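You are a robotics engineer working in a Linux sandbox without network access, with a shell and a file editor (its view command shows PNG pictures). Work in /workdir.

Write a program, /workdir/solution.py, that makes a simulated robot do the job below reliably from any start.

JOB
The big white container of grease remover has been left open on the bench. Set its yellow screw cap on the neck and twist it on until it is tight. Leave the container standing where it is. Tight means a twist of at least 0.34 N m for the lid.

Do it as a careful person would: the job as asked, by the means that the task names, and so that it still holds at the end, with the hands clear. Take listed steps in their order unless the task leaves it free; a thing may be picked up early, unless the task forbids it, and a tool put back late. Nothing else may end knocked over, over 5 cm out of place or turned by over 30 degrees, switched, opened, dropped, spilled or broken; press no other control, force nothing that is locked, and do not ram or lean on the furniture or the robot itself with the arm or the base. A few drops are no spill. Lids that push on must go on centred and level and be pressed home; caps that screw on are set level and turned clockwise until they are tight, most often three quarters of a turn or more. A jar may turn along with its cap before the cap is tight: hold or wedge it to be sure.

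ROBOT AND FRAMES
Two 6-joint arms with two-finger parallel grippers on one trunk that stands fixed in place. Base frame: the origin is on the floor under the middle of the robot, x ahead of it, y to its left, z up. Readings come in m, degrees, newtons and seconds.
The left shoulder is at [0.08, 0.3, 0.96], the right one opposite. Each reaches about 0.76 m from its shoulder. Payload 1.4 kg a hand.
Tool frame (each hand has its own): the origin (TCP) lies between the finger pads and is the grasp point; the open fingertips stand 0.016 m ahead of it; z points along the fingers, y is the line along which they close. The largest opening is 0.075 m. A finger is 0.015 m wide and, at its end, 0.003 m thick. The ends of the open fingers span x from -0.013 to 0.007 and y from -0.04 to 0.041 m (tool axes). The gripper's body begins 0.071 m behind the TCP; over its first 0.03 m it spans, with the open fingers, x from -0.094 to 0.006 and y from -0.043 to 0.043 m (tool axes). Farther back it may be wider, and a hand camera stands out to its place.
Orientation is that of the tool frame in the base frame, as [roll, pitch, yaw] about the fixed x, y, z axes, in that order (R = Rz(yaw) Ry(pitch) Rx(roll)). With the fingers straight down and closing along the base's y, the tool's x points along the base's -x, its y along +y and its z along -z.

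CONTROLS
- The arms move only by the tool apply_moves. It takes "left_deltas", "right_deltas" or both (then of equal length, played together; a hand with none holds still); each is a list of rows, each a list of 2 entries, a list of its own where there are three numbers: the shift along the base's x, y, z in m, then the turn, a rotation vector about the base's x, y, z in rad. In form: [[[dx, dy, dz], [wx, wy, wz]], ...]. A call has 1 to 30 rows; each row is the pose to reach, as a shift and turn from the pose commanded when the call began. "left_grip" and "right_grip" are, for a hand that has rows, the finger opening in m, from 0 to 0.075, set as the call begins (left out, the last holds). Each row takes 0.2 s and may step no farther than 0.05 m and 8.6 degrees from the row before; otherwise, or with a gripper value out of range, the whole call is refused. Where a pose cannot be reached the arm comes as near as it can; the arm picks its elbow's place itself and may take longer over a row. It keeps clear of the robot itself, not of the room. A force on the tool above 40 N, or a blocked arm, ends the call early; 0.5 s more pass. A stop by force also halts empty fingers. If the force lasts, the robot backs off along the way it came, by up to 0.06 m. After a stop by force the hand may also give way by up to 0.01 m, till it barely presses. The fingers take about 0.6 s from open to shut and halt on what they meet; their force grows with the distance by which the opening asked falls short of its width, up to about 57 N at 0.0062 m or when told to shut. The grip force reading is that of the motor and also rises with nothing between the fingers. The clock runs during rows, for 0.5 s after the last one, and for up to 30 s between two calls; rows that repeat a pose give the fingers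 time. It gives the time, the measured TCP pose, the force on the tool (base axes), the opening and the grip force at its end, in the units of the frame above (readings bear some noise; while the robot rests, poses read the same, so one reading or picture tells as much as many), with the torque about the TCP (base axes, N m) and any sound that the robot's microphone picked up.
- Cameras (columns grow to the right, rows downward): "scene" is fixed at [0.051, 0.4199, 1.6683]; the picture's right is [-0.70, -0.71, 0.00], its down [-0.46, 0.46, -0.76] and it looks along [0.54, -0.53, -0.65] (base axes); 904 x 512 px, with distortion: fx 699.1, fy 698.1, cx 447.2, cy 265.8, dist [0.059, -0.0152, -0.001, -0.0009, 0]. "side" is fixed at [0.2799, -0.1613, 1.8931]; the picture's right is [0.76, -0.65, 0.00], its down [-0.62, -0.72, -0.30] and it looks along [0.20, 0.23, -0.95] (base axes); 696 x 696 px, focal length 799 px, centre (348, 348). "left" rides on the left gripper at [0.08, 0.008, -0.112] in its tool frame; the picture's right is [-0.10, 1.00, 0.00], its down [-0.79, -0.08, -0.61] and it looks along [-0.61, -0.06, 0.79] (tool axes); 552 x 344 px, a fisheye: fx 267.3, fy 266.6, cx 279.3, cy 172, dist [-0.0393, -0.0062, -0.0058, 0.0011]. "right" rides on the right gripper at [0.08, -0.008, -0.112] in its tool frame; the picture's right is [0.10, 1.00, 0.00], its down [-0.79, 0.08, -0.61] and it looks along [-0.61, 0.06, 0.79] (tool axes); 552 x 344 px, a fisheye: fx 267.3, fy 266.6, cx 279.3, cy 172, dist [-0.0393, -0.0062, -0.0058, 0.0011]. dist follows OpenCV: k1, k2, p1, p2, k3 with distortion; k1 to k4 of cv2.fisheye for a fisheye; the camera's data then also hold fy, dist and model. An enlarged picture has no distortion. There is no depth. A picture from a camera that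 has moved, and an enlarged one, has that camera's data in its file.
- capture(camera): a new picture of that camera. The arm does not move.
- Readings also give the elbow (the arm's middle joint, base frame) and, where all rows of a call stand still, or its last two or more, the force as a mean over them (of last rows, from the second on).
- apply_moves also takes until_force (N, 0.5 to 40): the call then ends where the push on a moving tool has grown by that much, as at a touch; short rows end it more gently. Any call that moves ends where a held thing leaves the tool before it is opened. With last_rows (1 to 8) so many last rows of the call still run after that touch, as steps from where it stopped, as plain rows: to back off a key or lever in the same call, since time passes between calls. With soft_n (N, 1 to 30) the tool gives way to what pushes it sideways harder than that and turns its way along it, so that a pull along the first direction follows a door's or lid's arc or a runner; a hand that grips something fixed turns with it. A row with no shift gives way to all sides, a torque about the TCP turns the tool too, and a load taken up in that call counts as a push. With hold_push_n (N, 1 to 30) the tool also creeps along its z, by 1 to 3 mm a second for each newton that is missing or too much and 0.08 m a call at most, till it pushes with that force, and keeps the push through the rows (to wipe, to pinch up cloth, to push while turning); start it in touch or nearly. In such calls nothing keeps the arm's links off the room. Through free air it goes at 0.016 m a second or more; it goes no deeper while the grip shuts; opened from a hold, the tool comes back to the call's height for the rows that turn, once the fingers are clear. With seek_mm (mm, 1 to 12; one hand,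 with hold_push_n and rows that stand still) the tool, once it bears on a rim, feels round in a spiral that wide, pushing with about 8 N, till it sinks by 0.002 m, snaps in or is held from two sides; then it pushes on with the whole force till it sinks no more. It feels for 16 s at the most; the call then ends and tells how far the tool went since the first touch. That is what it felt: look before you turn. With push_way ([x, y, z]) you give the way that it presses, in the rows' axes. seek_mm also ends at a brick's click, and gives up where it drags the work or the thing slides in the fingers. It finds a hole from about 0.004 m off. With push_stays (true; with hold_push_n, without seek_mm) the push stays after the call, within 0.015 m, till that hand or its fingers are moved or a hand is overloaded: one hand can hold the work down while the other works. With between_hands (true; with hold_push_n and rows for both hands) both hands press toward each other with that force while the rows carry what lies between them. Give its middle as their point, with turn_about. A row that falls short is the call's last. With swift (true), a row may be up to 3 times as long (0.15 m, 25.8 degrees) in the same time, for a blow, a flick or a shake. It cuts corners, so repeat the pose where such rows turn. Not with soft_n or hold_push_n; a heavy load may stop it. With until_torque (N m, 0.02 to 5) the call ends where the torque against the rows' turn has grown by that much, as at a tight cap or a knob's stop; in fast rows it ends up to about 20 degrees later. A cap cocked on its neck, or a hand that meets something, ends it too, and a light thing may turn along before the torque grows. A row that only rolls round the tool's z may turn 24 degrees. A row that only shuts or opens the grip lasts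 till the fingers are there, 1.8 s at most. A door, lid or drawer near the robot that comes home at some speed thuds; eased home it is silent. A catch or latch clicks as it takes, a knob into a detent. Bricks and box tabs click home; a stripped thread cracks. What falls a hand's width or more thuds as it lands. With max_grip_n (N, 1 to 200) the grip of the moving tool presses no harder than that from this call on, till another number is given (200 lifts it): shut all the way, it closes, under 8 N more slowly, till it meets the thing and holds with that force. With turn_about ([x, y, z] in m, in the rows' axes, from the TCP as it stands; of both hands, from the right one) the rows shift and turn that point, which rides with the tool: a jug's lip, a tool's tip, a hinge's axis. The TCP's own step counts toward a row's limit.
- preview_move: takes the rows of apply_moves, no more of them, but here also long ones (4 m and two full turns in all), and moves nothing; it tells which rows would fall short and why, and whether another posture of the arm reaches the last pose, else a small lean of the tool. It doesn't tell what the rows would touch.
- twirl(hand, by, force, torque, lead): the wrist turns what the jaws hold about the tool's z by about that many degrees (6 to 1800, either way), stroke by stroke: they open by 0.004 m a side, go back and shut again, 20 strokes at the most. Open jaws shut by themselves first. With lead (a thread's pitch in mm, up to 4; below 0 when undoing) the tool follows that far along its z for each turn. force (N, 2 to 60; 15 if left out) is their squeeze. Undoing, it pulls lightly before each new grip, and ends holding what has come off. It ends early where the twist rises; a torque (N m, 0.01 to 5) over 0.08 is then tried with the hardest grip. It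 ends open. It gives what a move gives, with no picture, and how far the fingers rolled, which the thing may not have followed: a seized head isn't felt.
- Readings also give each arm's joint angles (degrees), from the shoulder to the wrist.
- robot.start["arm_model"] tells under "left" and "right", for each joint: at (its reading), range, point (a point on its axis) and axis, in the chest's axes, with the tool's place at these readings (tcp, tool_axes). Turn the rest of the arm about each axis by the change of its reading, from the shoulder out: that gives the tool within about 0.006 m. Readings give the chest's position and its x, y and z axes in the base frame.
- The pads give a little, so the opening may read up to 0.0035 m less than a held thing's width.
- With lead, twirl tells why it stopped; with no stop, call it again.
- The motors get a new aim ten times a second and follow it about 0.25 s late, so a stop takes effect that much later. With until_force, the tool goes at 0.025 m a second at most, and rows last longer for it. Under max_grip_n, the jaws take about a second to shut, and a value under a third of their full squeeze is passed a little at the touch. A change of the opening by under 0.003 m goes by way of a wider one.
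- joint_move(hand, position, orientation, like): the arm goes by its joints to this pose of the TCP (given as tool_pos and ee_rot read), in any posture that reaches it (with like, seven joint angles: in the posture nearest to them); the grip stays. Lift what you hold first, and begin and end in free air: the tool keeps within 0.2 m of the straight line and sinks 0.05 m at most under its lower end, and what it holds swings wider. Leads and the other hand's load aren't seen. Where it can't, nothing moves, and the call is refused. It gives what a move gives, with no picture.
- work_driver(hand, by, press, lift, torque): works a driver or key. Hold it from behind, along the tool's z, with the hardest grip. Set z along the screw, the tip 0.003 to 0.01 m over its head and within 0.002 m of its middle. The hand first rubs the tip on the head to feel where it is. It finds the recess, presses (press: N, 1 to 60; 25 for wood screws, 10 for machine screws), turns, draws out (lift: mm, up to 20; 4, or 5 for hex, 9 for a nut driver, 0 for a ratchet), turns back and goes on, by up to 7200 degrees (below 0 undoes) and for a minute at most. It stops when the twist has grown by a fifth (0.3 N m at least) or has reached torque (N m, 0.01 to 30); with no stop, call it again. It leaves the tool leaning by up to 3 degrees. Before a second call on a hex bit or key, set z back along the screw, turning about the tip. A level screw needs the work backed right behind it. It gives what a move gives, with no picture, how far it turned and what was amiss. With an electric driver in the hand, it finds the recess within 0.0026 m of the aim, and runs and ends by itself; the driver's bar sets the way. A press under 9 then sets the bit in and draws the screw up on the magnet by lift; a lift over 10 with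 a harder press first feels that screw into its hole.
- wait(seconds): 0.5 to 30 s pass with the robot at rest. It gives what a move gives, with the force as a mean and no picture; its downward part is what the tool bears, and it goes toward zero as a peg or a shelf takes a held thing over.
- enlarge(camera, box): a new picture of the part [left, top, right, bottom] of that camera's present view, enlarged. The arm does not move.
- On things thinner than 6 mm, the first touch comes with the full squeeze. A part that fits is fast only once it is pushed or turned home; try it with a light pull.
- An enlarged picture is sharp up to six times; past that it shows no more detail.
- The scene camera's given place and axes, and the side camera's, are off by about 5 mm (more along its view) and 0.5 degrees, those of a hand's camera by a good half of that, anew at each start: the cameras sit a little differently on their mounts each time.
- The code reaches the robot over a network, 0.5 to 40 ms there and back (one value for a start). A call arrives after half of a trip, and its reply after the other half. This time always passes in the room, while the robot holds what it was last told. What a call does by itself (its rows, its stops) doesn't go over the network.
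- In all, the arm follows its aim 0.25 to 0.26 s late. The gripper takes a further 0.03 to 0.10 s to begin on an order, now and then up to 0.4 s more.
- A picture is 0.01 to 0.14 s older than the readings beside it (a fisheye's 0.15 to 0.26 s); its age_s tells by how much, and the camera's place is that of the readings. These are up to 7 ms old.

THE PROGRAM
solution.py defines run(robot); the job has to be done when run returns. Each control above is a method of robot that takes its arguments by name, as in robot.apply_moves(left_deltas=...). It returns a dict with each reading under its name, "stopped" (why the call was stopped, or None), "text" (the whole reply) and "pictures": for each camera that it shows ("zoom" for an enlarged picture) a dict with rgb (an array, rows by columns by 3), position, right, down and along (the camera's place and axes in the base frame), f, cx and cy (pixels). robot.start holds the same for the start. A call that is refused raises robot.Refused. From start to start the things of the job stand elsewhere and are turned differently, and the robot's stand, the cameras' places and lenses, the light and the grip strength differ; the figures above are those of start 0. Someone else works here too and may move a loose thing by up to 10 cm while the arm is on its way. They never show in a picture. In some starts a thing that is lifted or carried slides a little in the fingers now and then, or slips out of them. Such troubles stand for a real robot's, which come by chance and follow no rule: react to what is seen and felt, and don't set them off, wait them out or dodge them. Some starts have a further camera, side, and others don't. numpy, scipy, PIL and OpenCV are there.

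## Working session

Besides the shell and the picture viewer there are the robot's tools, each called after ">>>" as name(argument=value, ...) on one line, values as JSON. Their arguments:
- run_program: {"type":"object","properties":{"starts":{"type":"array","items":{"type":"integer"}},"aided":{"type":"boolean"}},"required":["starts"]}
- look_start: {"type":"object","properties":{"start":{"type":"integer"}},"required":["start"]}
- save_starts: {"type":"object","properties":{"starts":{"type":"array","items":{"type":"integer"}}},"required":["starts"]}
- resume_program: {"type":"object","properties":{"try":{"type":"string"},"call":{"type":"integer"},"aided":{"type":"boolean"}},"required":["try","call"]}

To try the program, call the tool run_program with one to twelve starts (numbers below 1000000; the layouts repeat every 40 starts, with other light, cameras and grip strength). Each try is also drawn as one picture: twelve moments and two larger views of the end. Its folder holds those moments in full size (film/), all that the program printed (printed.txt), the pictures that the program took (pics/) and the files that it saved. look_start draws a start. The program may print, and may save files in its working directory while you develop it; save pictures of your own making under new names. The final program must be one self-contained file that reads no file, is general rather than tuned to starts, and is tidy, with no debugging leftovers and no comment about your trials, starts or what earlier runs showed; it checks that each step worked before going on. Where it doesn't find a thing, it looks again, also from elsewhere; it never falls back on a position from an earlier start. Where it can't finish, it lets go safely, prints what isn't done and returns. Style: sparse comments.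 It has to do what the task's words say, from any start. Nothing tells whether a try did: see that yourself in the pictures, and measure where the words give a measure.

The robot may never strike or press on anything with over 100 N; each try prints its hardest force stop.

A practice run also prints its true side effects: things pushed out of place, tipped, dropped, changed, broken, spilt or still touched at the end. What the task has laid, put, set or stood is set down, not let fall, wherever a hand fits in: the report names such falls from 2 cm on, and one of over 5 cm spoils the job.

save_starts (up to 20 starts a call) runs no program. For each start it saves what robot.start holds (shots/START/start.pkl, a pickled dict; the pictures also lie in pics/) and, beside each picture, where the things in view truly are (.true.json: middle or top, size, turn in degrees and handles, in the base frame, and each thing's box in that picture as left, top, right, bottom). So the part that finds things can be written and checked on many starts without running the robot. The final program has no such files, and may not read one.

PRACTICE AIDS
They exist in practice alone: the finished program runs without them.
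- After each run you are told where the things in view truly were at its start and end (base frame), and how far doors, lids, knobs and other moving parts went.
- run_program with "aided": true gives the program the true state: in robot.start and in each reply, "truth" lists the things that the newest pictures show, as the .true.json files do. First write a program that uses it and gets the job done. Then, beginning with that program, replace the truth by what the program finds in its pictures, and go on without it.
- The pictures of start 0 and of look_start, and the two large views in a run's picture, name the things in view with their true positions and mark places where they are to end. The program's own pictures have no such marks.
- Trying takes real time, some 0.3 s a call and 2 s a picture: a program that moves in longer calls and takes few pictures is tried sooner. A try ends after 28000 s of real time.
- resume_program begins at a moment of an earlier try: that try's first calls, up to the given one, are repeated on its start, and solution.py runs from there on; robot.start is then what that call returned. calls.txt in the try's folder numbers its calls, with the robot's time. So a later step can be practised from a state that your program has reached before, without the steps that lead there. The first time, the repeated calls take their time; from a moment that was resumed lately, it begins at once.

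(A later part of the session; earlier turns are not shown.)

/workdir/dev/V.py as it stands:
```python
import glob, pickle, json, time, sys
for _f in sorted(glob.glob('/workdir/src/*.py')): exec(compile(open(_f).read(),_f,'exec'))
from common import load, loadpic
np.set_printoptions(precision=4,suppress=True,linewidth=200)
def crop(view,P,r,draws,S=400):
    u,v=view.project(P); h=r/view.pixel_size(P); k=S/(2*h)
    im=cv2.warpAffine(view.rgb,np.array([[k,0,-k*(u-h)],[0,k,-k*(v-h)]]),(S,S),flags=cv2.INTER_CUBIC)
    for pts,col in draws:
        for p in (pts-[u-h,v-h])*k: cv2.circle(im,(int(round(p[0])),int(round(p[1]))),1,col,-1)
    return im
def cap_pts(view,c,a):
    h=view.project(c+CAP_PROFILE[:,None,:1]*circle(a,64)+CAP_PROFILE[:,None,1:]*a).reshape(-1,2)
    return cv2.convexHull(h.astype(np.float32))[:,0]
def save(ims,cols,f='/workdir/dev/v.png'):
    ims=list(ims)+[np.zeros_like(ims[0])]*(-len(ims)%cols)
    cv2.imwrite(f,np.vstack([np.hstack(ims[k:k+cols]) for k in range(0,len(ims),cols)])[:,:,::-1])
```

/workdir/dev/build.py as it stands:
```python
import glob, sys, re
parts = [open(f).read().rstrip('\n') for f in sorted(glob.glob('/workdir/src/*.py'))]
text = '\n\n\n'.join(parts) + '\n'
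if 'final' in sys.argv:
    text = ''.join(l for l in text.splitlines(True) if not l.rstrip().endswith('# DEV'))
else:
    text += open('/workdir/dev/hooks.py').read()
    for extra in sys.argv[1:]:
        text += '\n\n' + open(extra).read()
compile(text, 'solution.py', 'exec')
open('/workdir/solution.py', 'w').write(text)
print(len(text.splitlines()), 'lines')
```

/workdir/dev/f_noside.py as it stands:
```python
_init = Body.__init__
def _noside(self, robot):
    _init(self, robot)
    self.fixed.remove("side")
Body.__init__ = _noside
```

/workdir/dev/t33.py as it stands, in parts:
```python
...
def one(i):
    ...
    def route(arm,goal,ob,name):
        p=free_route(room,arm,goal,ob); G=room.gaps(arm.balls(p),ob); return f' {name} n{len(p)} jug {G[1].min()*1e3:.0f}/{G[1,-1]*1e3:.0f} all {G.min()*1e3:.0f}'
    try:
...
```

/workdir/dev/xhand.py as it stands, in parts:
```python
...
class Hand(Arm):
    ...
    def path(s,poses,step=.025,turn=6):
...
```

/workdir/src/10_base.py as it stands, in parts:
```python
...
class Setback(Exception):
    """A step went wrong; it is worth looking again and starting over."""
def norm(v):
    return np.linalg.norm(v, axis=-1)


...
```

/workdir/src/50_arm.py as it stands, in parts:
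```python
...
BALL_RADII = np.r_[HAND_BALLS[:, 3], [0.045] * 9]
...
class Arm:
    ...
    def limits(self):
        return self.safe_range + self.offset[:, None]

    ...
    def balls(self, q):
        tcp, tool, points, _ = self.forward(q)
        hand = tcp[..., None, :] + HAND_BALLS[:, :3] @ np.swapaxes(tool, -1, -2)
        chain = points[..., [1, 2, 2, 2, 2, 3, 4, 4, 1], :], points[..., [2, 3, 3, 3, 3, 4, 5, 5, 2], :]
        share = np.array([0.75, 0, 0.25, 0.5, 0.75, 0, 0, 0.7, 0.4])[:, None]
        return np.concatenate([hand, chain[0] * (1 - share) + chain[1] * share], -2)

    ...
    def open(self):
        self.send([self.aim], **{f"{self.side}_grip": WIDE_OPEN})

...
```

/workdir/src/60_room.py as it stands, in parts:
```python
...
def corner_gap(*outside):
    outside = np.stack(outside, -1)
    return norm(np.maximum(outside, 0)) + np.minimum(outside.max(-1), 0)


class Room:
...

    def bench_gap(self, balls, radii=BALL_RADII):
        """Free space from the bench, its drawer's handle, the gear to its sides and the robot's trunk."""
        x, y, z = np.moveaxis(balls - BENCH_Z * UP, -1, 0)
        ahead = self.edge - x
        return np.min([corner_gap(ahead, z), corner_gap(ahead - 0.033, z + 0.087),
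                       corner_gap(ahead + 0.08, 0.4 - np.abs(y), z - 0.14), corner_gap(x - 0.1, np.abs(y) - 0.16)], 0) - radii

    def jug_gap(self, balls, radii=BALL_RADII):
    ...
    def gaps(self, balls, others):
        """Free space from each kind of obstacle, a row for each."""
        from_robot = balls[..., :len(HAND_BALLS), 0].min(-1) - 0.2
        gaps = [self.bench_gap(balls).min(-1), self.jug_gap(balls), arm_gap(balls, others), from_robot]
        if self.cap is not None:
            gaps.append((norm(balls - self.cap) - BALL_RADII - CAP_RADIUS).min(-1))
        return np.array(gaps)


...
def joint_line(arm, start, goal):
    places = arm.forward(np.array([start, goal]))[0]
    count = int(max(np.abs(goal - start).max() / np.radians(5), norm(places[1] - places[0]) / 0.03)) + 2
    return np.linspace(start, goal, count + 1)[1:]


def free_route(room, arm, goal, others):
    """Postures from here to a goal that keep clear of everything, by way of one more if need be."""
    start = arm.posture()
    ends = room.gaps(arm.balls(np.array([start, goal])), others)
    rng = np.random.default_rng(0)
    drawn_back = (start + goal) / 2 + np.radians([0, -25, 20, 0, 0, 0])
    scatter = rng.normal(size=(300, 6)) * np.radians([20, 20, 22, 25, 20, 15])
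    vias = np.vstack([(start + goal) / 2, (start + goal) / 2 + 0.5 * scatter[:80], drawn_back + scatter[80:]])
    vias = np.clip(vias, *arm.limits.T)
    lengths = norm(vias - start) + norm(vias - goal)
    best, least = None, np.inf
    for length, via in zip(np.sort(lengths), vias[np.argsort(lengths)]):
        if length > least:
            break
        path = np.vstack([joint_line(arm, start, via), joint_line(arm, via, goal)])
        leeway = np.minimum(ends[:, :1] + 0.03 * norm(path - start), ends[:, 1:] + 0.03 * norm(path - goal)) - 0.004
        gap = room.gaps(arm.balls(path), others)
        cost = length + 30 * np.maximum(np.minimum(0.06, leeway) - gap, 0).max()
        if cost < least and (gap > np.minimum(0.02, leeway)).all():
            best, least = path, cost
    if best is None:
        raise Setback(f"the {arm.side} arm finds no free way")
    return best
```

```bash
cd /workdir && grep -n "bench_gap" src/*.py && python - <<'E'
import sys
sys.path.insert(0,'dev'); from sub import sub
sub('src/60_room.py',
("""    def bench_gap(self, balls, radii=BALL_RADII):
""","""    def fixed_gaps(self, balls):
"""),
("""        return np.min([corner_gap(ahead, z), corner_gap(ahead - 0.033, z + 0.087),
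                       corner_gap(ahead + 0.08, 0.4 - np.abs(y), z - 0.14), corner_gap(x - 0.1, np.abs(y) - 0.16)], 0) - radii
""","""        return np.array([corner_gap(ahead, z), corner_gap(ahead - 0.033, z + 0.087),
                         corner_gap(ahead + 0.08, 0.4 - np.abs(y), z - 0.14), corner_gap(x - 0.1, np.abs(y) - 0.16)]) - BALL_RADII

    def bench_gap(self, balls):
        return self.fixed_gaps(balls).min(0)
"""),
("gaps = [self.bench_gap(balls).min(-1), self.jug_gap","gaps = [*self.fixed_gaps(balls).min(-1), self.jug_gap"))
E
grep -n "bench_gap" src/*.py; cd dev; sed -e "s/jug {G\[1\].min()\*1e3:.0f}\/{G\[1,-1\]\*1e3:.0f} all {G.min()\*1e3:.0f}/{(G.min(1)*1e3).round().astype(int)}/" t33.py > t34.py && python t34.py | sed -e 's/watch[^p]*//g' | cut -c1-170
```

```text
src/60_room.py:16:    def bench_gap(self, balls, radii=BALL_RADII):
src/60_room.py:35:        gaps = [self.bench_gap(balls).min(-1), self.jug_gap(balls), arm_gap(balls, others), from_robot]
src/70_plan.py:40:    bench = room.bench_gap(balls[[0, 2, 3]])[..., BEHIND_FINGERS].min((0, -1))
src/70_plan.py:42:    bench = np.where(level, room.bench_gap(balls[0])[..., len(FINGER_BALLS):len(FINGER_BALLS) + 3].min(-1) - 0.012, bench)
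src/70_plan.py:127:    ends, bench_margin = room.jug_gap(end_balls), min(0.004, room.bench_gap(end_balls).min() - 0.003)
src/70_plan.py:137:                    and room.bench_gap(balls).min() > bench_margin and arm_gap(balls, others).min() > 0):
src/60_room.py:23:    def bench_gap(self, balls):
src/70_plan.py:40:    bench = room.bench_gap(balls[[0, 2, 3]])[..., BEHIND_FINGERS].min((0, -1))
src/70_plan.py:42:    bench = np.where(level, room.bench_gap(balls[0])[..., len(FINGER_BALLS):len(FINGER_BALLS) + 3].min(-1) - 0.012, bench)
src/70_plan.py:127:    ends, bench_margin = room.jug_gap(end_balls), min(0.004, room.bench_gap(end_balls).min() - 0.003)
src/70_plan.py:137:                    and room.bench_gap(balls).min() > bench_margin and arm_gap(balls, others).min() > 0):
 0 stage n12 [ 68 154 101  81 101 329 123  99] |l pick n21 [ 73 142 116  21  55 275  57  98] |r pick n18 [ 69 149 110  24  93 280  87  70] 4s
 1 stage n14 [ 74 156 136  55  59 226 123  76] |l pick n22 [ 87 171 142  74  59 183 115  91] |l pick n22 [ 87 171 142  74  59 183 115  91] 5s
 2 |l pick n18 [ 66 131 184  36  67 183 120  98] |l pick n18 [ 66 131 184  36  67 183 120  98] 3s
 3 stage n13 [ 97 166 106  65  61 273 119  99] |l pick n22 [ 67 149 105  61  78 271 111  89] |l pick n22 [ 67 149 105  61  78 271 111  89] 5s
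 4 stage n12 [ 75 157 131  74 131 326 126  98] |l pick n19 [ 62 137 144  33 130 196 115  77] |l pick n19 [ 62 137 144  33 130 196 115  77] 6s
 5 stage n15 [ 66 147 139  48  98 189 123  92] |l pick n19 [ 62 137 143  33 141 204 117  77] |l pick n19 [ 62 137 143  33 141 204 117  77] 5s
 6 stage n12 [ 69 154  99  74  98 326 125  97] |l pick n21 [ 72 152 109  39  53 253 111  93] |l pick n21 [ 72 152 109  39  53 253 111  93] 5s
 7 stage n14 [ 70 152 101  83  84 397 115  92] |r pick n18 [ 70 150 107  42  98 253  97  70] |l pick n20 [ 66 139 115  -2  76 172  76  94] 5s
 8 stage n13 [ 61 148  97  76 104 338 126  99] |l pick n21 [ 86 167 114  38  55 203  53  99] |l pick n21 [ 86 167 114  38  55 203  53  99] 5s
 9 stage n10 [ 89 166 107  93  60 448 124  97] |r pick n22 [ 64 130 137  90 109 333 113  81] |r pick n22 [ 64 130 137  90 109 333 113  81] 5s
10 stage n14 [ 66 146 144  59  55 227 121  99] |l pick n21 [ 60 138 142  51  78 225 115  87] |l pick n21 [ 60 138 142  51  78 225 115  87] 5s
11 stage n15 [ 61 145 137  55 130 233 124  97] |l pick n20 [ 73 135 218  65  57 199  26  99] |l pick n20 [ 73 135 218  65  57 199  26  99] 5s
12 stage n10 [ 88 164  81  98  80 487 126  99] |r pick n22 [ 75 135 140  93  92 341 115  92] |r pick n22 [ 75 135 140  93  92 341 115  92] 5s
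13 stage n10 [ 88 166 125  87  69 416 123  96] |r pick n22 [ 60 128 140  83  92 362 112  82] |l pick n19 [ 82 149 148  12  35 169  93  93] 5s
14 |l pick n20 [ 68 137 120  10  57 227  59  93] |r pick n20 [ 68 147 110  35 102 285  92  74] 2s
15 stage n10 [ 76 156 130  87  92 392 123  99] |l pick n18 [ 80 149 144  11  62 128 121  86] |l pick n18 [ 80 149 144  11  62 128 121  86] 5s
16 stage n12 [ 75 156 131  74  93 325 125  98] |l pick n19 [ 80 152 153  25  62 201  83  99] |l pick n19 [ 80 152 153  25  62 201  83  99] 4s
17 stage n12 [ 75 157 103  98  84 456 123  98] |r pick n22 [ 60 129 140  83  93 307 113  81] |l pick n21 [ 86 168 151  18  42 233  98  99] 8s
18 stage n12 [ 75 156 131  74 124 326 125  98] |l pick n19 [ 62 137 142  33 138 255 116  77] |l pick n19 [ 62 137 142  33 138 255 116  77] 6s
19 stage n10 [ 88 164 135  90 114 431 127  99] |l pick n19 [ 91 159 185  21  62 161 122  95] |l pick n19 [ 91 159 185  21  62 161 122  95] 11s
20 stage n14 [ 59 145 118  83 106 381 124  99] |l pick n16 [ 77 160 148  11  89 116 119  82] |l pick n16 [ 77 160 148  11  89 116 119  82] 6s
21 stage n10 [ 89 166  64  98 115 490 124  98] |r pick n22 [ 62 129 140  87 115 335 113  81] |r pick n22 [ 62 129 140  87 115 335 113  81] 5s
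22 stage n12 [ 77 157 136  71 150 310 123  96] |l pick n16 [ 75 156 144  13 103 169 119  80] |l pick n16 [ 75 156 144  13 103 169 119  80] 5s
23 stage n15 [ 68 151 121  77  93 343 125  99] |l pick n16 [ 76 156 145  13  96 136 119  81] |l pick n16 [ 76 156 145  13  96 136 119  81] 6s
24 stage n14 [ 67 154  98  80  92 295 126  99] |l pick n21 [ 85 157 117  21  33 218  63  99] |r pick n18 [ 70 149 108  24  99 293  87  70] 6s
25 stage n14 [ 72 158 103  55  88 234 124  95] |l pick n20 [ 67 131 178  45  55 273  25  97] |l pick n20 [ 67 131 178  45  55 273  25  97] 5s
26 stage n15 [ 96 179 151  62  60 253 106  99] |l pick n21 [ 59 138 141  51  59 192 115  87] |l pick n21 [ 59 138 141  51  59 192 115  87] 5s
27 stage n16 [ 87 166 169  58  57 228  36  99] |l pick n20 [ 71 150 175  61  64 210  25  97] |l pick n20 [ 71 150 175  61  64 210  25  97] 5s
28 stage n12 [ 75 153 169  73  95 317 125  99] |l pick n18 [ 83 165 184  26  85 226 122  85] |l pick n18 [ 83 165 184  26  85 226 122  85] 5s
29 stage n14 [ 66 148 151  83  92 380 124  99] |l pick n21 [ 55  88 189  34  54 177  83  94] |l pick n21 [ 55  88 189  34  54 177  83  94] 6s
30 stage n15 [ 97 180 152  62  46 251 109  99] |l pick n21 [ 74 139 154  51  54 182  63  99] |l pick n21 [ 74 139 154  51  54 182  63  99] 5s
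31 |l pick n20 [ 68 150 111  17  67 172 107  88] |l pick n20 [ 68 150 111  17  67 172 107  88] 3s
32 stage n12 [ 86 165 133  72  93 308 126  95] |l pick n16 [ 76 156 145  13  85 143 120  81] |l pick n16 [ 76 156 145  13  85 143 120  81] 5s
33 stage n12 [ 70 152 126  81  82 372 125  99] |l pick n21 [ 71 144 150  19  62 171  91  98] |r pick n19 [ 65 137 142  54 109 321 114  73] 5s
34 stage n12 [ 80 157 165  75  81 333 125  99] |l pick n21 [ 57 106 186  34  56 170 119  96] |l pick n21 [ 57 106 186  34  56 170 119  96] 5s
35 stage n10 [ 87 164 128  84 134 391 125  95] |l pick n16 [ 76 156 145  10  82 136 121  81] |l pick n16 [ 76 156 145  10  82 136 121  81] 5s
36 stage n12 [ 78 158 136  72  61 309 123  96] |l pick n21 [ 62 137 140  74  60 220 114  88] |l pick n21 [ 62 137 140  74  60 220 114  88] 5s
37 stage n15 [ 65 148 140  58 111 219 121  97] |l pick n21 [ 68 116 145  51  62 200  69  99] |l pick n21 [ 68 116 145  51  62 200  69  99] 4s
38 stage n12 [ 86 165 132  73 160 317 126  95] |l pick n16 [ 76 156 146  13 112 103 119  81] |l pick n16 [ 76 156 146  13 112 103 119  81] 4s
39 stage n12 [ 76 158  98  81  90 361 126  96] |l pick n20 [ 68 140 120   0  58 168  62  95] |r pick n16 [ 70 151 111  35 118 294 100  67] 3s
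```

```bash
cd /workdir && python - <<'E'
s=open('src/60_room.py').read()
i=s.index("    vias = np.vstack([(start + goal) / 2, (start + goal) / 2 + 0.5")
s=s[:i]+'''    best, best_via, least = None, (start + goal) / 2, np.inf
    for fresh in (drawn_back + scatter[80:], scatter[:0]):
        vias = np.clip(np.vstack([best_via, best_via + 0.5 * scatter[:80], fresh]), *arm.limits.T)
        lengths = norm(vias - start) + norm(vias - goal)
        for length, via in zip(np.sort(lengths), vias[np.argsort(lengths)]):
            if length > least:
                break
            path = np.vstack([joint_line(arm, start, via), joint_line(arm, via, goal)])
            leeway = np.minimum(ends[:, :1] + 0.03 * norm(path - start), ends[:, 1:] + 0.03 * norm(path - goal)) - 0.004
            gap = room.gaps(arm.balls(path), others)
            cost = length + 40 * np.maximum(np.minimum(0.06, leeway) - gap, 0).max()
            if cost < least and (gap > np.minimum(0.02, leeway)).all():
                best, best_via, least = path, via, cost
    if best is None:
        raise Setback(f"the {arm.side} arm finds no free way")
    return best
'''
open('src/60_room.py','w').write(s)
E
cd dev; python t34.py | sed -e 's/watch[^p]*//g' | cut -c1-170
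```

```text
 0 stage n12 [ 68 154 101  81 101 329 123  99] |l pick n20 [ 71 148 115  21  57 275  70  94] |r pick n18 [ 69 149 110  24  93 280  87  70] 5s
 1 stage n14 [ 91 172 138  55  61 226 121  82] |l pick n21 [ 88 171 143  74  63 174 116  93] |l pick n21 [ 88 171 143  74  63 174 116  93] 5s
 2 |l pick n18 [ 66 131 184  36  67 183 120  98] |l pick n18 [ 66 131 184  36  67 183 120  98] 3s
 3 stage n13 [ 97 166 106  65  61 273 119  99] |l pick n22 [ 67 149 105  61  78 271 111  89] |l pick n22 [ 67 149 105  61  78 271 111  89] 5s
 4 stage n12 [ 75 157 131  74 131 326 126  98] |l pick n19 [ 62 137 144  33 130 196 115  77] |l pick n19 [ 62 137 144  33 130 196 115  77] 6s
 5 stage n15 [ 66 147 139  48  98 189 123  92] |l pick n19 [ 62 137 143  33 141 204 117  77] |l pick n19 [ 62 137 143  33 141 204 117  77] 6s
 6 stage n12 [ 69 154  99  74  98 326 125  97] |l pick n21 [ 70 146 112  39  56 253  90  97] |l pick n21 [ 70 146 112  39  56 253  90  97] 5s
 7 stage n14 [ 70 152 101  83  84 397 115  92] |r pick n18 [ 70 150 107  42  98 253  97  70] |l pick n20 [ 66 139 115  -2  76 172  76  94] 5s
 8 stage n13 [ 61 148  97  76 104 338 126  99] |l pick n21 [ 86 167 114  38  55 203  53  99] |l pick n21 [ 86 167 114  38  55 203  53  99] 5s
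 9 stage n10 [ 89 166 107  93  60 448 124  97] |r pick n22 [ 64 130 137  90 109 333 113  81] |r pick n22 [ 64 130 137  90 109 333 113  81] 5s
10 stage n15 [ 89 172 153  59  62 227 107  99] |l pick n21 [ 60 138 142  51  78 225 115  87] |l pick n21 [ 60 138 142  51  78 225 115  87] 5s
11 stage n15 [ 61 145 137  55 130 233 124  97] |l pick n20 [ 85 166 222  64  60 189  28  99] |l pick n20 [ 85 166 222  64  60 189  28  99] 5s
12 stage n10 [ 88 164  81  98  80 487 126  99] |r pick n22 [ 75 135 140  93  92 341 115  92] |r pick n22 [ 75 135 140  93  92 341 115  92] 4s
13 stage n10 [ 88 166 125  87  69 416 123  96] |r pick n22 [ 60 128 140  83  92 362 112  82] |l pick n19 [ 82 149 148  12  35 169  93  93] 6s
14 |l pick n20 [ 68 137 120  10  57 227  59  93] |r pick n20 [ 68 147 110  35 102 285  92  74] 3s
15 stage n10 [ 76 156 130  87  92 392 123  99] |l pick n18 [ 80 149 144  11  62 128 121  86] |l pick n18 [ 80 149 144  11  62 128 121  86] 5s
16 stage n12 [ 75 156 131  74  93 325 125  98] |l pick n20 [ 61 123 154  25  60 201  84  94] |l pick n20 [ 61 123 154  25  60 201  84  94] 5s
17 stage n12 [ 75 157 103  98  84 456 123  98] |r pick n22 [ 60 129 140  83  93 307 113  81] |l pick n22 [ 82 153 148  18  47 233 118  99] 9s
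18 stage n12 [ 75 156 131  74 124 326 125  98] |l pick n19 [ 62 137 142  33 138 255 116  77] |l pick n19 [ 62 137 142  33 138 255 116  77] 6s
19 stage n10 [ 88 164 135  90 114 431 127  99] |l pick n19 [ 91 159 185  21  62 161 122  95] |l pick n19 [ 91 159 185  21  62 161 122  95] 11s
20 stage n14 [ 59 145 118  83 106 381 124  99] |l pick n16 [ 77 160 148  11  89 116 119  82] |l pick n16 [ 77 160 148  11  89 116 119  82] 6s
21 stage n10 [ 89 166  64  98 115 490 124  98] |r pick n22 [ 62 129 140  87 115 335 113  81] |r pick n22 [ 62 129 140  87 115 335 113  81] 4s
22 stage n12 [ 77 157 136  71 150 310 123  96] |l pick n16 [ 75 156 144  13 103 169 119  80] |l pick n16 [ 75 156 144  13 103 169 119  80] 5s
23 stage n15 [ 68 151 121  77  93 343 125  99] |l pick n16 [ 76 156 145  13  96 136 119  81] |l pick n16 [ 76 156 145  13  96 136 119  81] 5s
24 stage n14 [ 67 154  98  80  92 295 126  99] |l pick n21 [ 87 164 121  21  45 212  54  99] |r pick n18 [ 70 149 108  24  99 293  87  70] 4s
25 stage n14 [ 72 158 103  55  88 234 124  95] |l pick n20 [ 67 131 178  45  55 273  25  97] |l pick n20 [ 67 131 178  45  55 273  25  97] 5s
26 stage n14 [ 98 182 150  62  61 253 115  99] |l pick n21 [ 88 165 142  51  61 153 117  94] |l pick n21 [ 88 165 142  51  61 153 117  94] 5s
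27 stage n16 [120 186 173  58  59 228  34  99] |l pick n20 [ 71 150 175  61  64 210  25  97] |l pick n20 [ 71 150 175  61  64 210  25  97] 4s
28 stage n12 [ 75 153 169  73  95 317 125  99] |l pick n18 [ 83 165 184  26  85 226 122  85] |l pick n18 [ 83 165 184  26  85 226 122  85] 5s
29 stage n14 [ 66 148 151  83  92 380 124  99] |l pick n21 [ 55  88 189  34  54 177  83  94] |l pick n21 [ 55  88 189  34  54 177  83  94] 5s
30 stage n15 [ 97 180 152  62  46 251 109  99] |l pick n21 [ 69 136 153  51  56 181  75  94] |l pick n21 [ 69 136 153  51  56 181  75  94] 4s
31 |l pick n20 [ 68 150 111  17  67 172 107  88] |l pick n20 [ 68 150 111  17  67 172 107  88] 3s
32 stage n12 [ 86 165 133  72  93 308 126  95] |l pick n16 [ 76 156 145  13  85 143 120  81] |l pick n16 [ 76 156 145  13  85 143 120  81] 5s
33 stage n12 [ 70 152 126  81  82 372 125  99] |l pick n21 [ 71 144 150  19  62 171  91  98] |r pick n19 [ 65 137 142  54 109 321 114  73] 4s
34 stage n12 [ 80 157 165  75  81 333 125  99] |l pick n21 [ 57 106 186  34  56 170 119  96] |l pick n21 [ 57 106 186  34  56 170 119  96] 4s
35 stage n10 [ 87 164 128  84 134 391 125  95] |l pick n16 [ 76 156 145  10  82 136 121  81] |l pick n16 [ 76 156 145  10  82 136 121  81] 5s
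36 stage n12 [ 78 158 136  72  61 309 123  96] |l pick n21 [ 62 137 140  74  60 220 114  88] |l pick n21 [ 62 137 140  74  60 220 114  88] 4s
37 stage n15 [ 65 148 140  58 111 219 121  97] |l pick n21 [ 59 111 144  51  60 200  87  93] |l pick n21 [ 59 111 144  51  60 200  87  93] 3s
38 stage n12 [ 86 165 132  73 160 317 126  95] |l pick n16 [ 76 156 146  13 112 103 119  81] |l pick n16 [ 76 156 146  13 112 103 119  81] 4s
39 stage n12 [ 76 158  98  81  90 361 126  96] |l pick n21 [ 59 133 117   0  59 168  86  88] |r pick n16 [ 70 151 111  35 118 294 100  67] 3s
```

```bash
cd /workdir && python dev/build.py dev/f_noside.py
```

```text
1750 lines
```

>>> run_program(starts=[87,144,150,159,173,177,180,187,211,235,238,245], aided=true)

```text
start 87: the program ran to its end; ended at 316 s after 253 calls; force stops 0; side effects: none; picture: runs/043_start87/film.png
truly, at the start (base frame, m): grease remover container middle [0.641, -0.022, 0.941], turned 16.0 degrees; lid middle [0.58, -0.18, 0.811], turned -90.0 degrees; tool drawer middle [0.653, -0.18, 0.687], slid to 0.0 (shut 0.0, open 0.36); inspection pad middle [0.812, -0.2, 0.804], turned -87.0 degrees
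truly, at the end (base frame, m): grease remover container middle [0.64, -0.028, 0.941], turned 9.0 degrees; tool drawer middle [0.653, -0.18, 0.687], slid to 0.0 (shut 0.0, open 0.36); lid middle [0.64, -0.028, 1.076], turned 17.0 degrees; inspection pad middle [0.812, -0.2, 0.804], turned -87.0 degrees
truly, parts that move: tool drawer slides from 0 (shut) to 360 (open) mm: 0 at the start, 0 to 0 on the way, 0 at the end; height gauge lever turns from 0 (shut) to 60 (open) degrees: -0 at the start, -0 to -0 on the way, -0 at the end; air valve turns from 0 (shut) to 90 (open) degrees: 0 at the start, 0 to 0 on the way, 0 at the end; gauge platen slides from 0 (shut) to 55 (open) mm: -0 at the start, -0 to -0 on the way, -0 at the end; mastering button slides from 0 (shut) to 4 (open) mm: -0 at the start, -0 to -0 on the way, -0 at the end; gauge start button slides from 0 (shut) to 4 (open) mm: -0 at the start, -0 to -0 on the way, -0 at the end; height gauge zero button slides from 0 (shut) to 4 (open) mm: -0 at the start, -0 to -0 on the way, -0 at the end
Done: the cap is on the container and tight.

start 144: the program ran to its end; ended at 310 s after 259 calls; force stops 0; side effects: none; picture: runs/043_start144/film.png
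truly, at the start (base frame, m): grease remover container middle [0.586, 0.138, 0.941], turned -163.0 degrees; lid middle [0.58, 0.011, 0.811], turned -90.0 degrees; tool drawer middle [0.653, -0.08, 0.687], slid to 0.0 (shut 0.0, open 0.36)
truly, at the end (base frame, m): grease remover container middle [0.584, 0.136, 0.941], turned -171.0 degrees; lid middle [0.584, 0.136, 1.076], turned -48.0 degrees; tool drawer middle [0.653, -0.08, 0.687], slid to 0.0 (shut 0.0, open 0.36)
truly, parts that move: tool drawer slides from 0 (shut) to 360 (open) mm: 0 at the start, 0 to 0 on the way, 0 at the end; height gauge lever turns from 0 (shut) to 60 (open) degrees: -0 at the start, -0 to -0 on the way, -0 at the end; gauge platen slides from 0 (shut) to 55 (open) mm: -0 at the start, -0 to -0 on the way, -0 at the end; air valve turns from 0 (shut) to 90 (open) degrees: 0 at the start, 0 to 0 on the way, 0 at the end; height gauge zero button slides from 0 (shut) to 4 (open) mm: -0 at the start, -0 to -0 on the way, -0 at the end; gauge start button slides from 0 (shut) to 4 (open) mm: -0 at the start, -0 to -0 on the way, -0 at the end
Done: the cap is on the container and tight.

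start 150: the program ran to its end; ended at 388 s after 268 calls; force stops 0; side effects: none; picture: runs/043_start150/film.png
truly, at the start (base frame, m): grease remover container middle [0.623, 0.248, 0.941], turned 76.0 degrees; lid middle [0.63, 0.01, 0.811], turned -90.0 degrees; tool drawer middle [0.703, -0.18, 0.687], slid to 0.0 (shut 0.0, open 0.36)
truly, at the end (base frame, m): grease remover container middle [0.622, 0.248, 0.941], turned 73.0 degrees; lid middle [0.622, 0.248, 1.076], turned 22.0 degrees; tool drawer middle [0.703, -0.18, 0.687], slid to 0.0 (shut 0.0, open 0.36)
truly, parts that move: tool drawer slides from 0 (shut) to 360 (open) mm: 0 at the start, 0 to 0 on the way, 0 at the end; height gauge lever turns from 0 (shut) to 60 (open) degrees: -0 at the start, -0 to -0 on the way, -0 at the end; gauge platen slides from 0 (shut) to 55 (open) mm: -0 at the start, -0 to -0 on the way, -0 at the end; height gauge zero button slides from 0 (shut) to 4 (open) mm: -0 at the start, -0 to -0 on the way, -0 at the end
Giving up: the cap is not to be seen.

start 159: the program ran to its end; ended at 281 s after 235 calls; force stops 0; side effects: none; picture: runs/043_start159/film.png
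truly, at the start (base frame, m): grease remover container middle [0.613, 0.09, 0.941], turned 101.0 degrees; lid middle [0.646, -0.14, 0.811], turned -90.0 degrees; tool drawer middle [0.653, -0.18, 0.687], slid to 0.0 (shut 0.0, open 0.36); inspection pad middle [0.812, -0.2, 0.804], turned -87.0 degrees
truly, at the end (base frame, m): grease remover container middle [0.615, 0.091, 0.941], turned 96.0 degrees; tool drawer middle [0.653, -0.18, 0.687], slid to 0.0 (shut 0.0, open 0.36); lid middle [0.615, 0.091, 1.076], turned 12.0 degrees; inspection pad middle [0.812, -0.2, 0.804], turned -87.0 degrees
truly, parts that move: tool drawer slides from 0 (shut) to 360 (open) mm: 0 at the start, 0 to 0 on the way, 0 at the end; height gauge lever turns from 0 (shut) to 60 (open) degrees: -0 at the start, -0 to -0 on the way, -0 at the end; gauge platen slides from 0 (shut) to 55 (open) mm: -0 at the start, -0 to -0 on the way, -0 at the end; air valve turns from 0 (shut) to 90 (open) degrees: 0 at the start, 0 to 0 on the way, 0 at the end; gauge start button slides from 0 (shut) to 4 (open) mm: -0 at the start, -0 to -0 on the way, -0 at the end; mastering button slides from 0 (shut) to 4 (open) mm: -0 at the start, -0 to -0 on the way, -0 at the end; height gauge zero button slides from 0 (shut) to 4 (open) mm: -0 at the start, -0 to -0 on the way, -0 at the end; reset button slides from 0 (shut) to 4 (open) mm: -0 at the start, -0 to -0 on the way, -0 at the end
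Done: the cap is on the container and tight.

start 173: the program ran to its end; ended at 320 s after 275 calls; force stops 0; side effects: none; picture: runs/043_start173/film.png
truly, at the start (base frame, m): grease remover container middle [0.59, 0.006, 0.941], turned -79.0 degrees; lid middle [0.63, -0.201, 0.811], turned -90.0 degrees; tool drawer middle [0.703, -0.13, 0.687], slid to 0.0 (shut 0.0, open 0.36)
truly, at the end (base frame, m): grease remover container middle [0.59, 0.009, 0.941], turned -87.0 degrees; lid middle [0.59, 0.009, 1.076], turned 20.0 degrees; tool drawer middle [0.703, -0.13, 0.687], slid to 0.0 (shut 0.0, open 0.36)
truly, parts that move: tool drawer slides from 0 (shut) to 360 (open) mm: 0 at the start, 0 to 0 on the way, 0 at the end; air valve turns from 0 (shut) to 90 (open) degrees: 0 at the start, 0 to 0 on the way, 0 at the end; height gauge lever turns from 0 (shut) to 60 (open) degrees: -0 at the start, -0 to -0 on the way, -0 at the end; gauge platen slides from 0 (shut) to 55 (open) mm: -0 at the start, -0 to -0 on the way, -0 at the end; reset button slides from 0 (shut) to 4 (open) mm: -0 at the start, -0 to -0 on the way, -0 at the end
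Done: the cap is on the container and tight.

start 177: the program ran to its end; ended at 310 s after 251 calls; force stops 0; side effects: none; picture: runs/043_start177/film.png
truly, at the start (base frame, m): grease remover container middle [0.631, -0.032, 0.941], turned -46.0 degrees; lid middle [0.63, -0.188, 0.811], turned -90.0 degrees; tool drawer middle [0.703, -0.13, 0.687], slid to 0.0 (shut 0.0, open 0.36)
truly, at the end (base frame, m): grease remover container middle [0.63, -0.033, 0.941], turned -55.0 degrees; tool drawer middle [0.703, -0.13, 0.687], slid to 0.0 (shut 0.0, open 0.36); lid middle [0.63, -0.033, 1.076], turned -35.0 degrees
truly, parts that move: tool drawer slides from 0 (shut) to 360 (open) mm: 0 at the start, 0 to 0 on the way, 0 at the end; air valve turns from 0 (shut) to 90 (open) degrees: 0 at the start, 0 to 0 on the way, 0 at the end; height gauge lever turns from 0 (shut) to 60 (open) degrees: -0 at the start, -0 to -0 on the way, -0 at the end; gauge platen slides from 0 (shut) to 55 (open) mm: -0 at the start, -0 to -0 on the way, -0 at the end; reset button slides from 0 (shut) to 4 (open) mm: -0 at the start, -0 to -0 on the way, -0 at the end; mastering button slides from 0 (shut) to 4 (open) mm: -0 at the start, -0 to -0 on the way, -0 at the end
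Done: the cap is on the container and tight.

start 180: the program ran to its end; ended at 28 s after 14 calls; force stops 0; side effects: none; picture: runs/043_start180/film.png
truly, at the start (base frame, m): grease remover container middle [0.718, 0.082, 0.941], turned 74.0 degrees; lid middle [0.727, -0.14, 0.811], turned -90.0 degrees; tool drawer middle [0.703, -0.18, 0.687], slid to 0.0 (shut 0.0, open 0.36)
truly, at the end (base frame, m): grease remover container middle [0.718, 0.082, 0.941], turned 74.0 degrees; lid middle [0.727, -0.14, 0.811], turned -90.0 degrees; tool drawer middle [0.703, -0.18, 0.687], slid to 0.0 (shut 0.0, open 0.36)
truly, parts that move: tool drawer slides from 0 (shut) to 360 (open) mm: 0 at the start, 0 to 0 on the way, 0 at the end
Setback: the hands have no room to grip the cap.
Setback: the hands have no room to grip the cap.
Setback: the hands have no room to grip the cap.
Setback: the hands have no room to grip the cap.
Setback: the hands have no room to grip the cap.
Setback: the hands have no room to grip the cap.
Setback: the hands have no room to grip the cap.
Not done: the cap is not screwed on.

start 187: the program ran to its end; ended at 324 s after 262 calls; force stops 0; side effects: none; picture: runs/043_start187/film.png
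truly, at the start (base frame, m): grease remover container middle [0.602, 0.263, 0.941], turned 93.0 degrees; tool drawer middle [0.653, -0.18, 0.687], slid to 0.0 (shut 0.0, open 0.36); lid middle [0.58, 0.004, 0.811], turned -90.0 degrees; inspection pad middle [0.812, -0.2, 0.804], turned -87.0 degrees
truly, at the end (base frame, m): grease remover container middle [0.6, 0.261, 0.941], turned 85.0 degrees; tool drawer middle [0.653, -0.18, 0.687], slid to 0.0 (shut 0.0, open 0.36); lid middle [0.6, 0.261, 1.076], turned 11.0 degrees; inspection pad middle [0.812, -0.2, 0.804], turned -87.0 degrees
truly, parts that move: tool drawer slides from 0 (shut) to 360 (open) mm: 0 at the start, 0 to 0 on the way, 0 at the end; height gauge lever turns from 0 (shut) to 60 (open) degrees: -0 at the start, -0 to -0 on the way, -0 at the end; gauge platen slides from 0 (shut) to 55 (open) mm: -0 at the start, -0 to -0 on the way, -0 at the end; height gauge zero button slides from 0 (shut) to 4 (open) mm: -0 at the start, -0 to -0 on the way, -0 at the end; gauge start button slides from 0 (shut) to 4 (open) mm: -0 at the start, -0 to -0 on the way, -0 at the end; mastering button slides from 0 (shut) to 4 (open) mm: -0 at the start, -0 to -0 on the way, -0 at the end; reset button slides from 0 (shut) to 4 (open) mm: -0 at the start, -0 to -0 on the way, -0 at the end; belt speed dial turns from 0 (shut) to 120 (open) degrees: 60 at the start, 60 to 60 on the way, 60 at the end
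Done: the cap is on the container and tight.

start 211: the program ran to its end; ended at 309 s after 251 calls; force stops 0; side effects: none; picture: runs/043_start211/film.png
truly, at the start (base frame, m): grease remover container middle [0.586, 0.285, 0.941], turned 87.0 degrees; tool drawer middle [0.703, -0.18, 0.687], slid to 0.0 (shut 0.0, open 0.36); lid middle [0.63, 0.057, 0.811], turned -90.0 degrees
truly, at the end (base frame, m): grease remover container middle [0.587, 0.287, 0.941], turned 80.0 degrees; lid middle [0.587, 0.287, 1.076], turned 13.0 degrees; tool drawer middle [0.703, -0.18, 0.687], slid to 0.0 (shut 0.0, open 0.36)
truly, parts that move: tool drawer slides from 0 (shut) to 360 (open) mm: 0 at the start, 0 to 0 on the way, 0 at the end; height gauge lever turns from 0 (shut) to 60 (open) degrees: -0 at the start, -0 to -0 on the way, -0 at the end; gauge platen slides from 0 (shut) to 55 (open) mm: -0 at the start, -0 to -0 on the way, -0 at the end; height gauge zero button slides from 0 (shut) to 4 (open) mm: -0 at the start, -0 to -0 on the way, -0 at the end
Done: the cap is on the container and tight.

start 235: the program ran to its end; ended at 315 s after 271 calls; force stops 0; side effects: none; picture: runs/043_start235/film.png
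truly, at the start (base frame, m): grease remover container middle [0.709, 0.068, 0.941], turned 159.0 degrees; lid middle [0.63, -0.176, 0.811], turned -90.0 degrees; tool drawer middle [0.703, -0.18, 0.687], slid to 0.0 (shut 0.0, open 0.36)
truly, at the end (base frame, m): grease remover container middle [0.711, 0.072, 0.941], turned 150.0 degrees; tool drawer middle [0.703, -0.18, 0.687], slid to 0.0 (shut 0.0, open 0.36); lid middle [0.711, 0.072, 1.076], turned -5.0 degrees
truly, parts that move: tool drawer slides from 0 (shut) to 360 (open) mm: 0 at the start, 0 to 0 on the way, 0 at the end; height gauge lever turns from 0 (shut) to 60 (open) degrees: -0 at the start, -0 to -0 on the way, -0 at the end; gauge platen slides from 0 (shut) to 55 (open) mm: -0 at the start, -0 to -0 on the way, -0 at the end; air valve turns from 0 (shut) to 90 (open) degrees: 0 at the start, 0 to 0 on the way, 0 at the end; mastering button slides from 0 (shut) to 4 (open) mm: -0 at the start, -0 to -0 on the way, -0 at the end; gauge start button slides from 0 (shut) to 4 (open) mm: -0 at the start, -0 to -0 on the way, -0 at the end; reset button slides from 0 (shut) to 4 (open) mm: -0 at the start, -0 to -0 on the way, -0 at the end; height gauge zero button slides from 0 (shut) to 4 (open) mm: -0 at the start, -0 to -0 on the way, -0 at the end
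Done: the cap is on the container and tight.

start 238: the program ran to its end; ended at 913 s after 718 calls; force stops 0; side effects: none; picture: runs/043_start238/film.png
truly, at the start (base frame, m): grease remover container middle [0.741, 0.153, 0.941], turned 124.0 degrees; lid middle [0.63, -0.093, 0.811], turned -90.0 degrees; tool drawer middle [0.703, -0.08, 0.687], slid to 0.0 (shut 0.0, open 0.36)
truly, at the end (base frame, m): grease remover container middle [0.741, 0.153, 0.941], turned 124.0 degrees; lid middle [0.579, 0.068, 0.811], turned -78.0 degrees; tool drawer middle [0.703, -0.08, 0.687], slid to 0.0 (shut 0.0, open 0.36)
truly, parts that move: tool drawer slides from 0 (shut) to 360 (open) mm: 0 at the start, 0 to 0 on the way, 0 at the end; height gauge lever turns from 0 (shut) to 60 (open) degrees: -0 at the start, -0 to -0 on the way, -0 at the end; air valve turns from 0 (shut) to 90 (open) degrees: 0 at the start, 0 to 0 on the way, 0 at the end; gauge platen slides from 0 (shut) to 55 (open) mm: -0 at the start, -0 to -0 on the way, -0 at the end; mastering button slides from 0 (shut) to 4 (open) mm: -0 at the start, -0 to -0 on the way, -0 at the end; gauge start button slides from 0 (shut) to 4 (open) mm: -0 at the start, -0 to -0 on the way, -0 at the end; reset button slides from 0 (shut) to 4 (open) mm: -0 at the start, -0 to -0 on the way, -0 at the end; height gauge zero button slides from 0 (shut) to 4 (open) mm: -0 at the start, -0 to -0 on the way, -0 at the end
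Setback: the cap in the hand is not clearly seen.
Setback: the cap in the hand is not clearly seen.
Setback: the cap in the hand is not clearly seen.
Setback: the cap in the hand is not clearly seen.
Setback: the cap in the hand is not clearly seen.
Setback: the cap in the hand is not clearly seen.
Setback: the cap in the hand is not clearly seen.
Not done: the cap is not screwed on.

start 245: the program ran to its end; ended at 316 s after 261 calls; force stops 0; side effects: none; picture: runs/043_start245/film.png
truly, at the start (base frame, m): grease remover container middle [0.754, 0.102, 0.941], turned 78.0 degrees; lid middle [0.63, 0.033, 0.811], turned -90.0 degrees; tool drawer middle [0.703, -0.13, 0.687], slid to 0.0 (shut 0.0, open 0.36)
truly, at the end (base frame, m): grease remover container middle [0.749, 0.1, 0.941], turned 67.0 degrees; tool drawer middle [0.703, -0.13, 0.687], slid to 0.0 (shut 0.0, open 0.36); lid middle [0.749, 0.1, 1.076], turned 7.0 degrees
truly, parts that move: tool drawer slides from 0 (shut) to 360 (open) mm: 0 at the start, 0 to 0 on the way, 0 at the end; height gauge lever turns from 0 (shut) to 60 (open) degrees: -0 at the start, -0 to -0 on the way, -0 at the end; gauge platen slides from 0 (shut) to 55 (open) mm: -0 at the start, -0 to -0 on the way, -0 at the end; gauge start button slides from 0 (shut) to 4 (open) mm: -0 at the start, -0 to -0 on the way, -0 at the end; height gauge zero button slides from 0 (shut) to 4 (open) mm: -0 at the start, -0 to -0 on the way, -0 at the end
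Done: the cap is on the container and tight.
```

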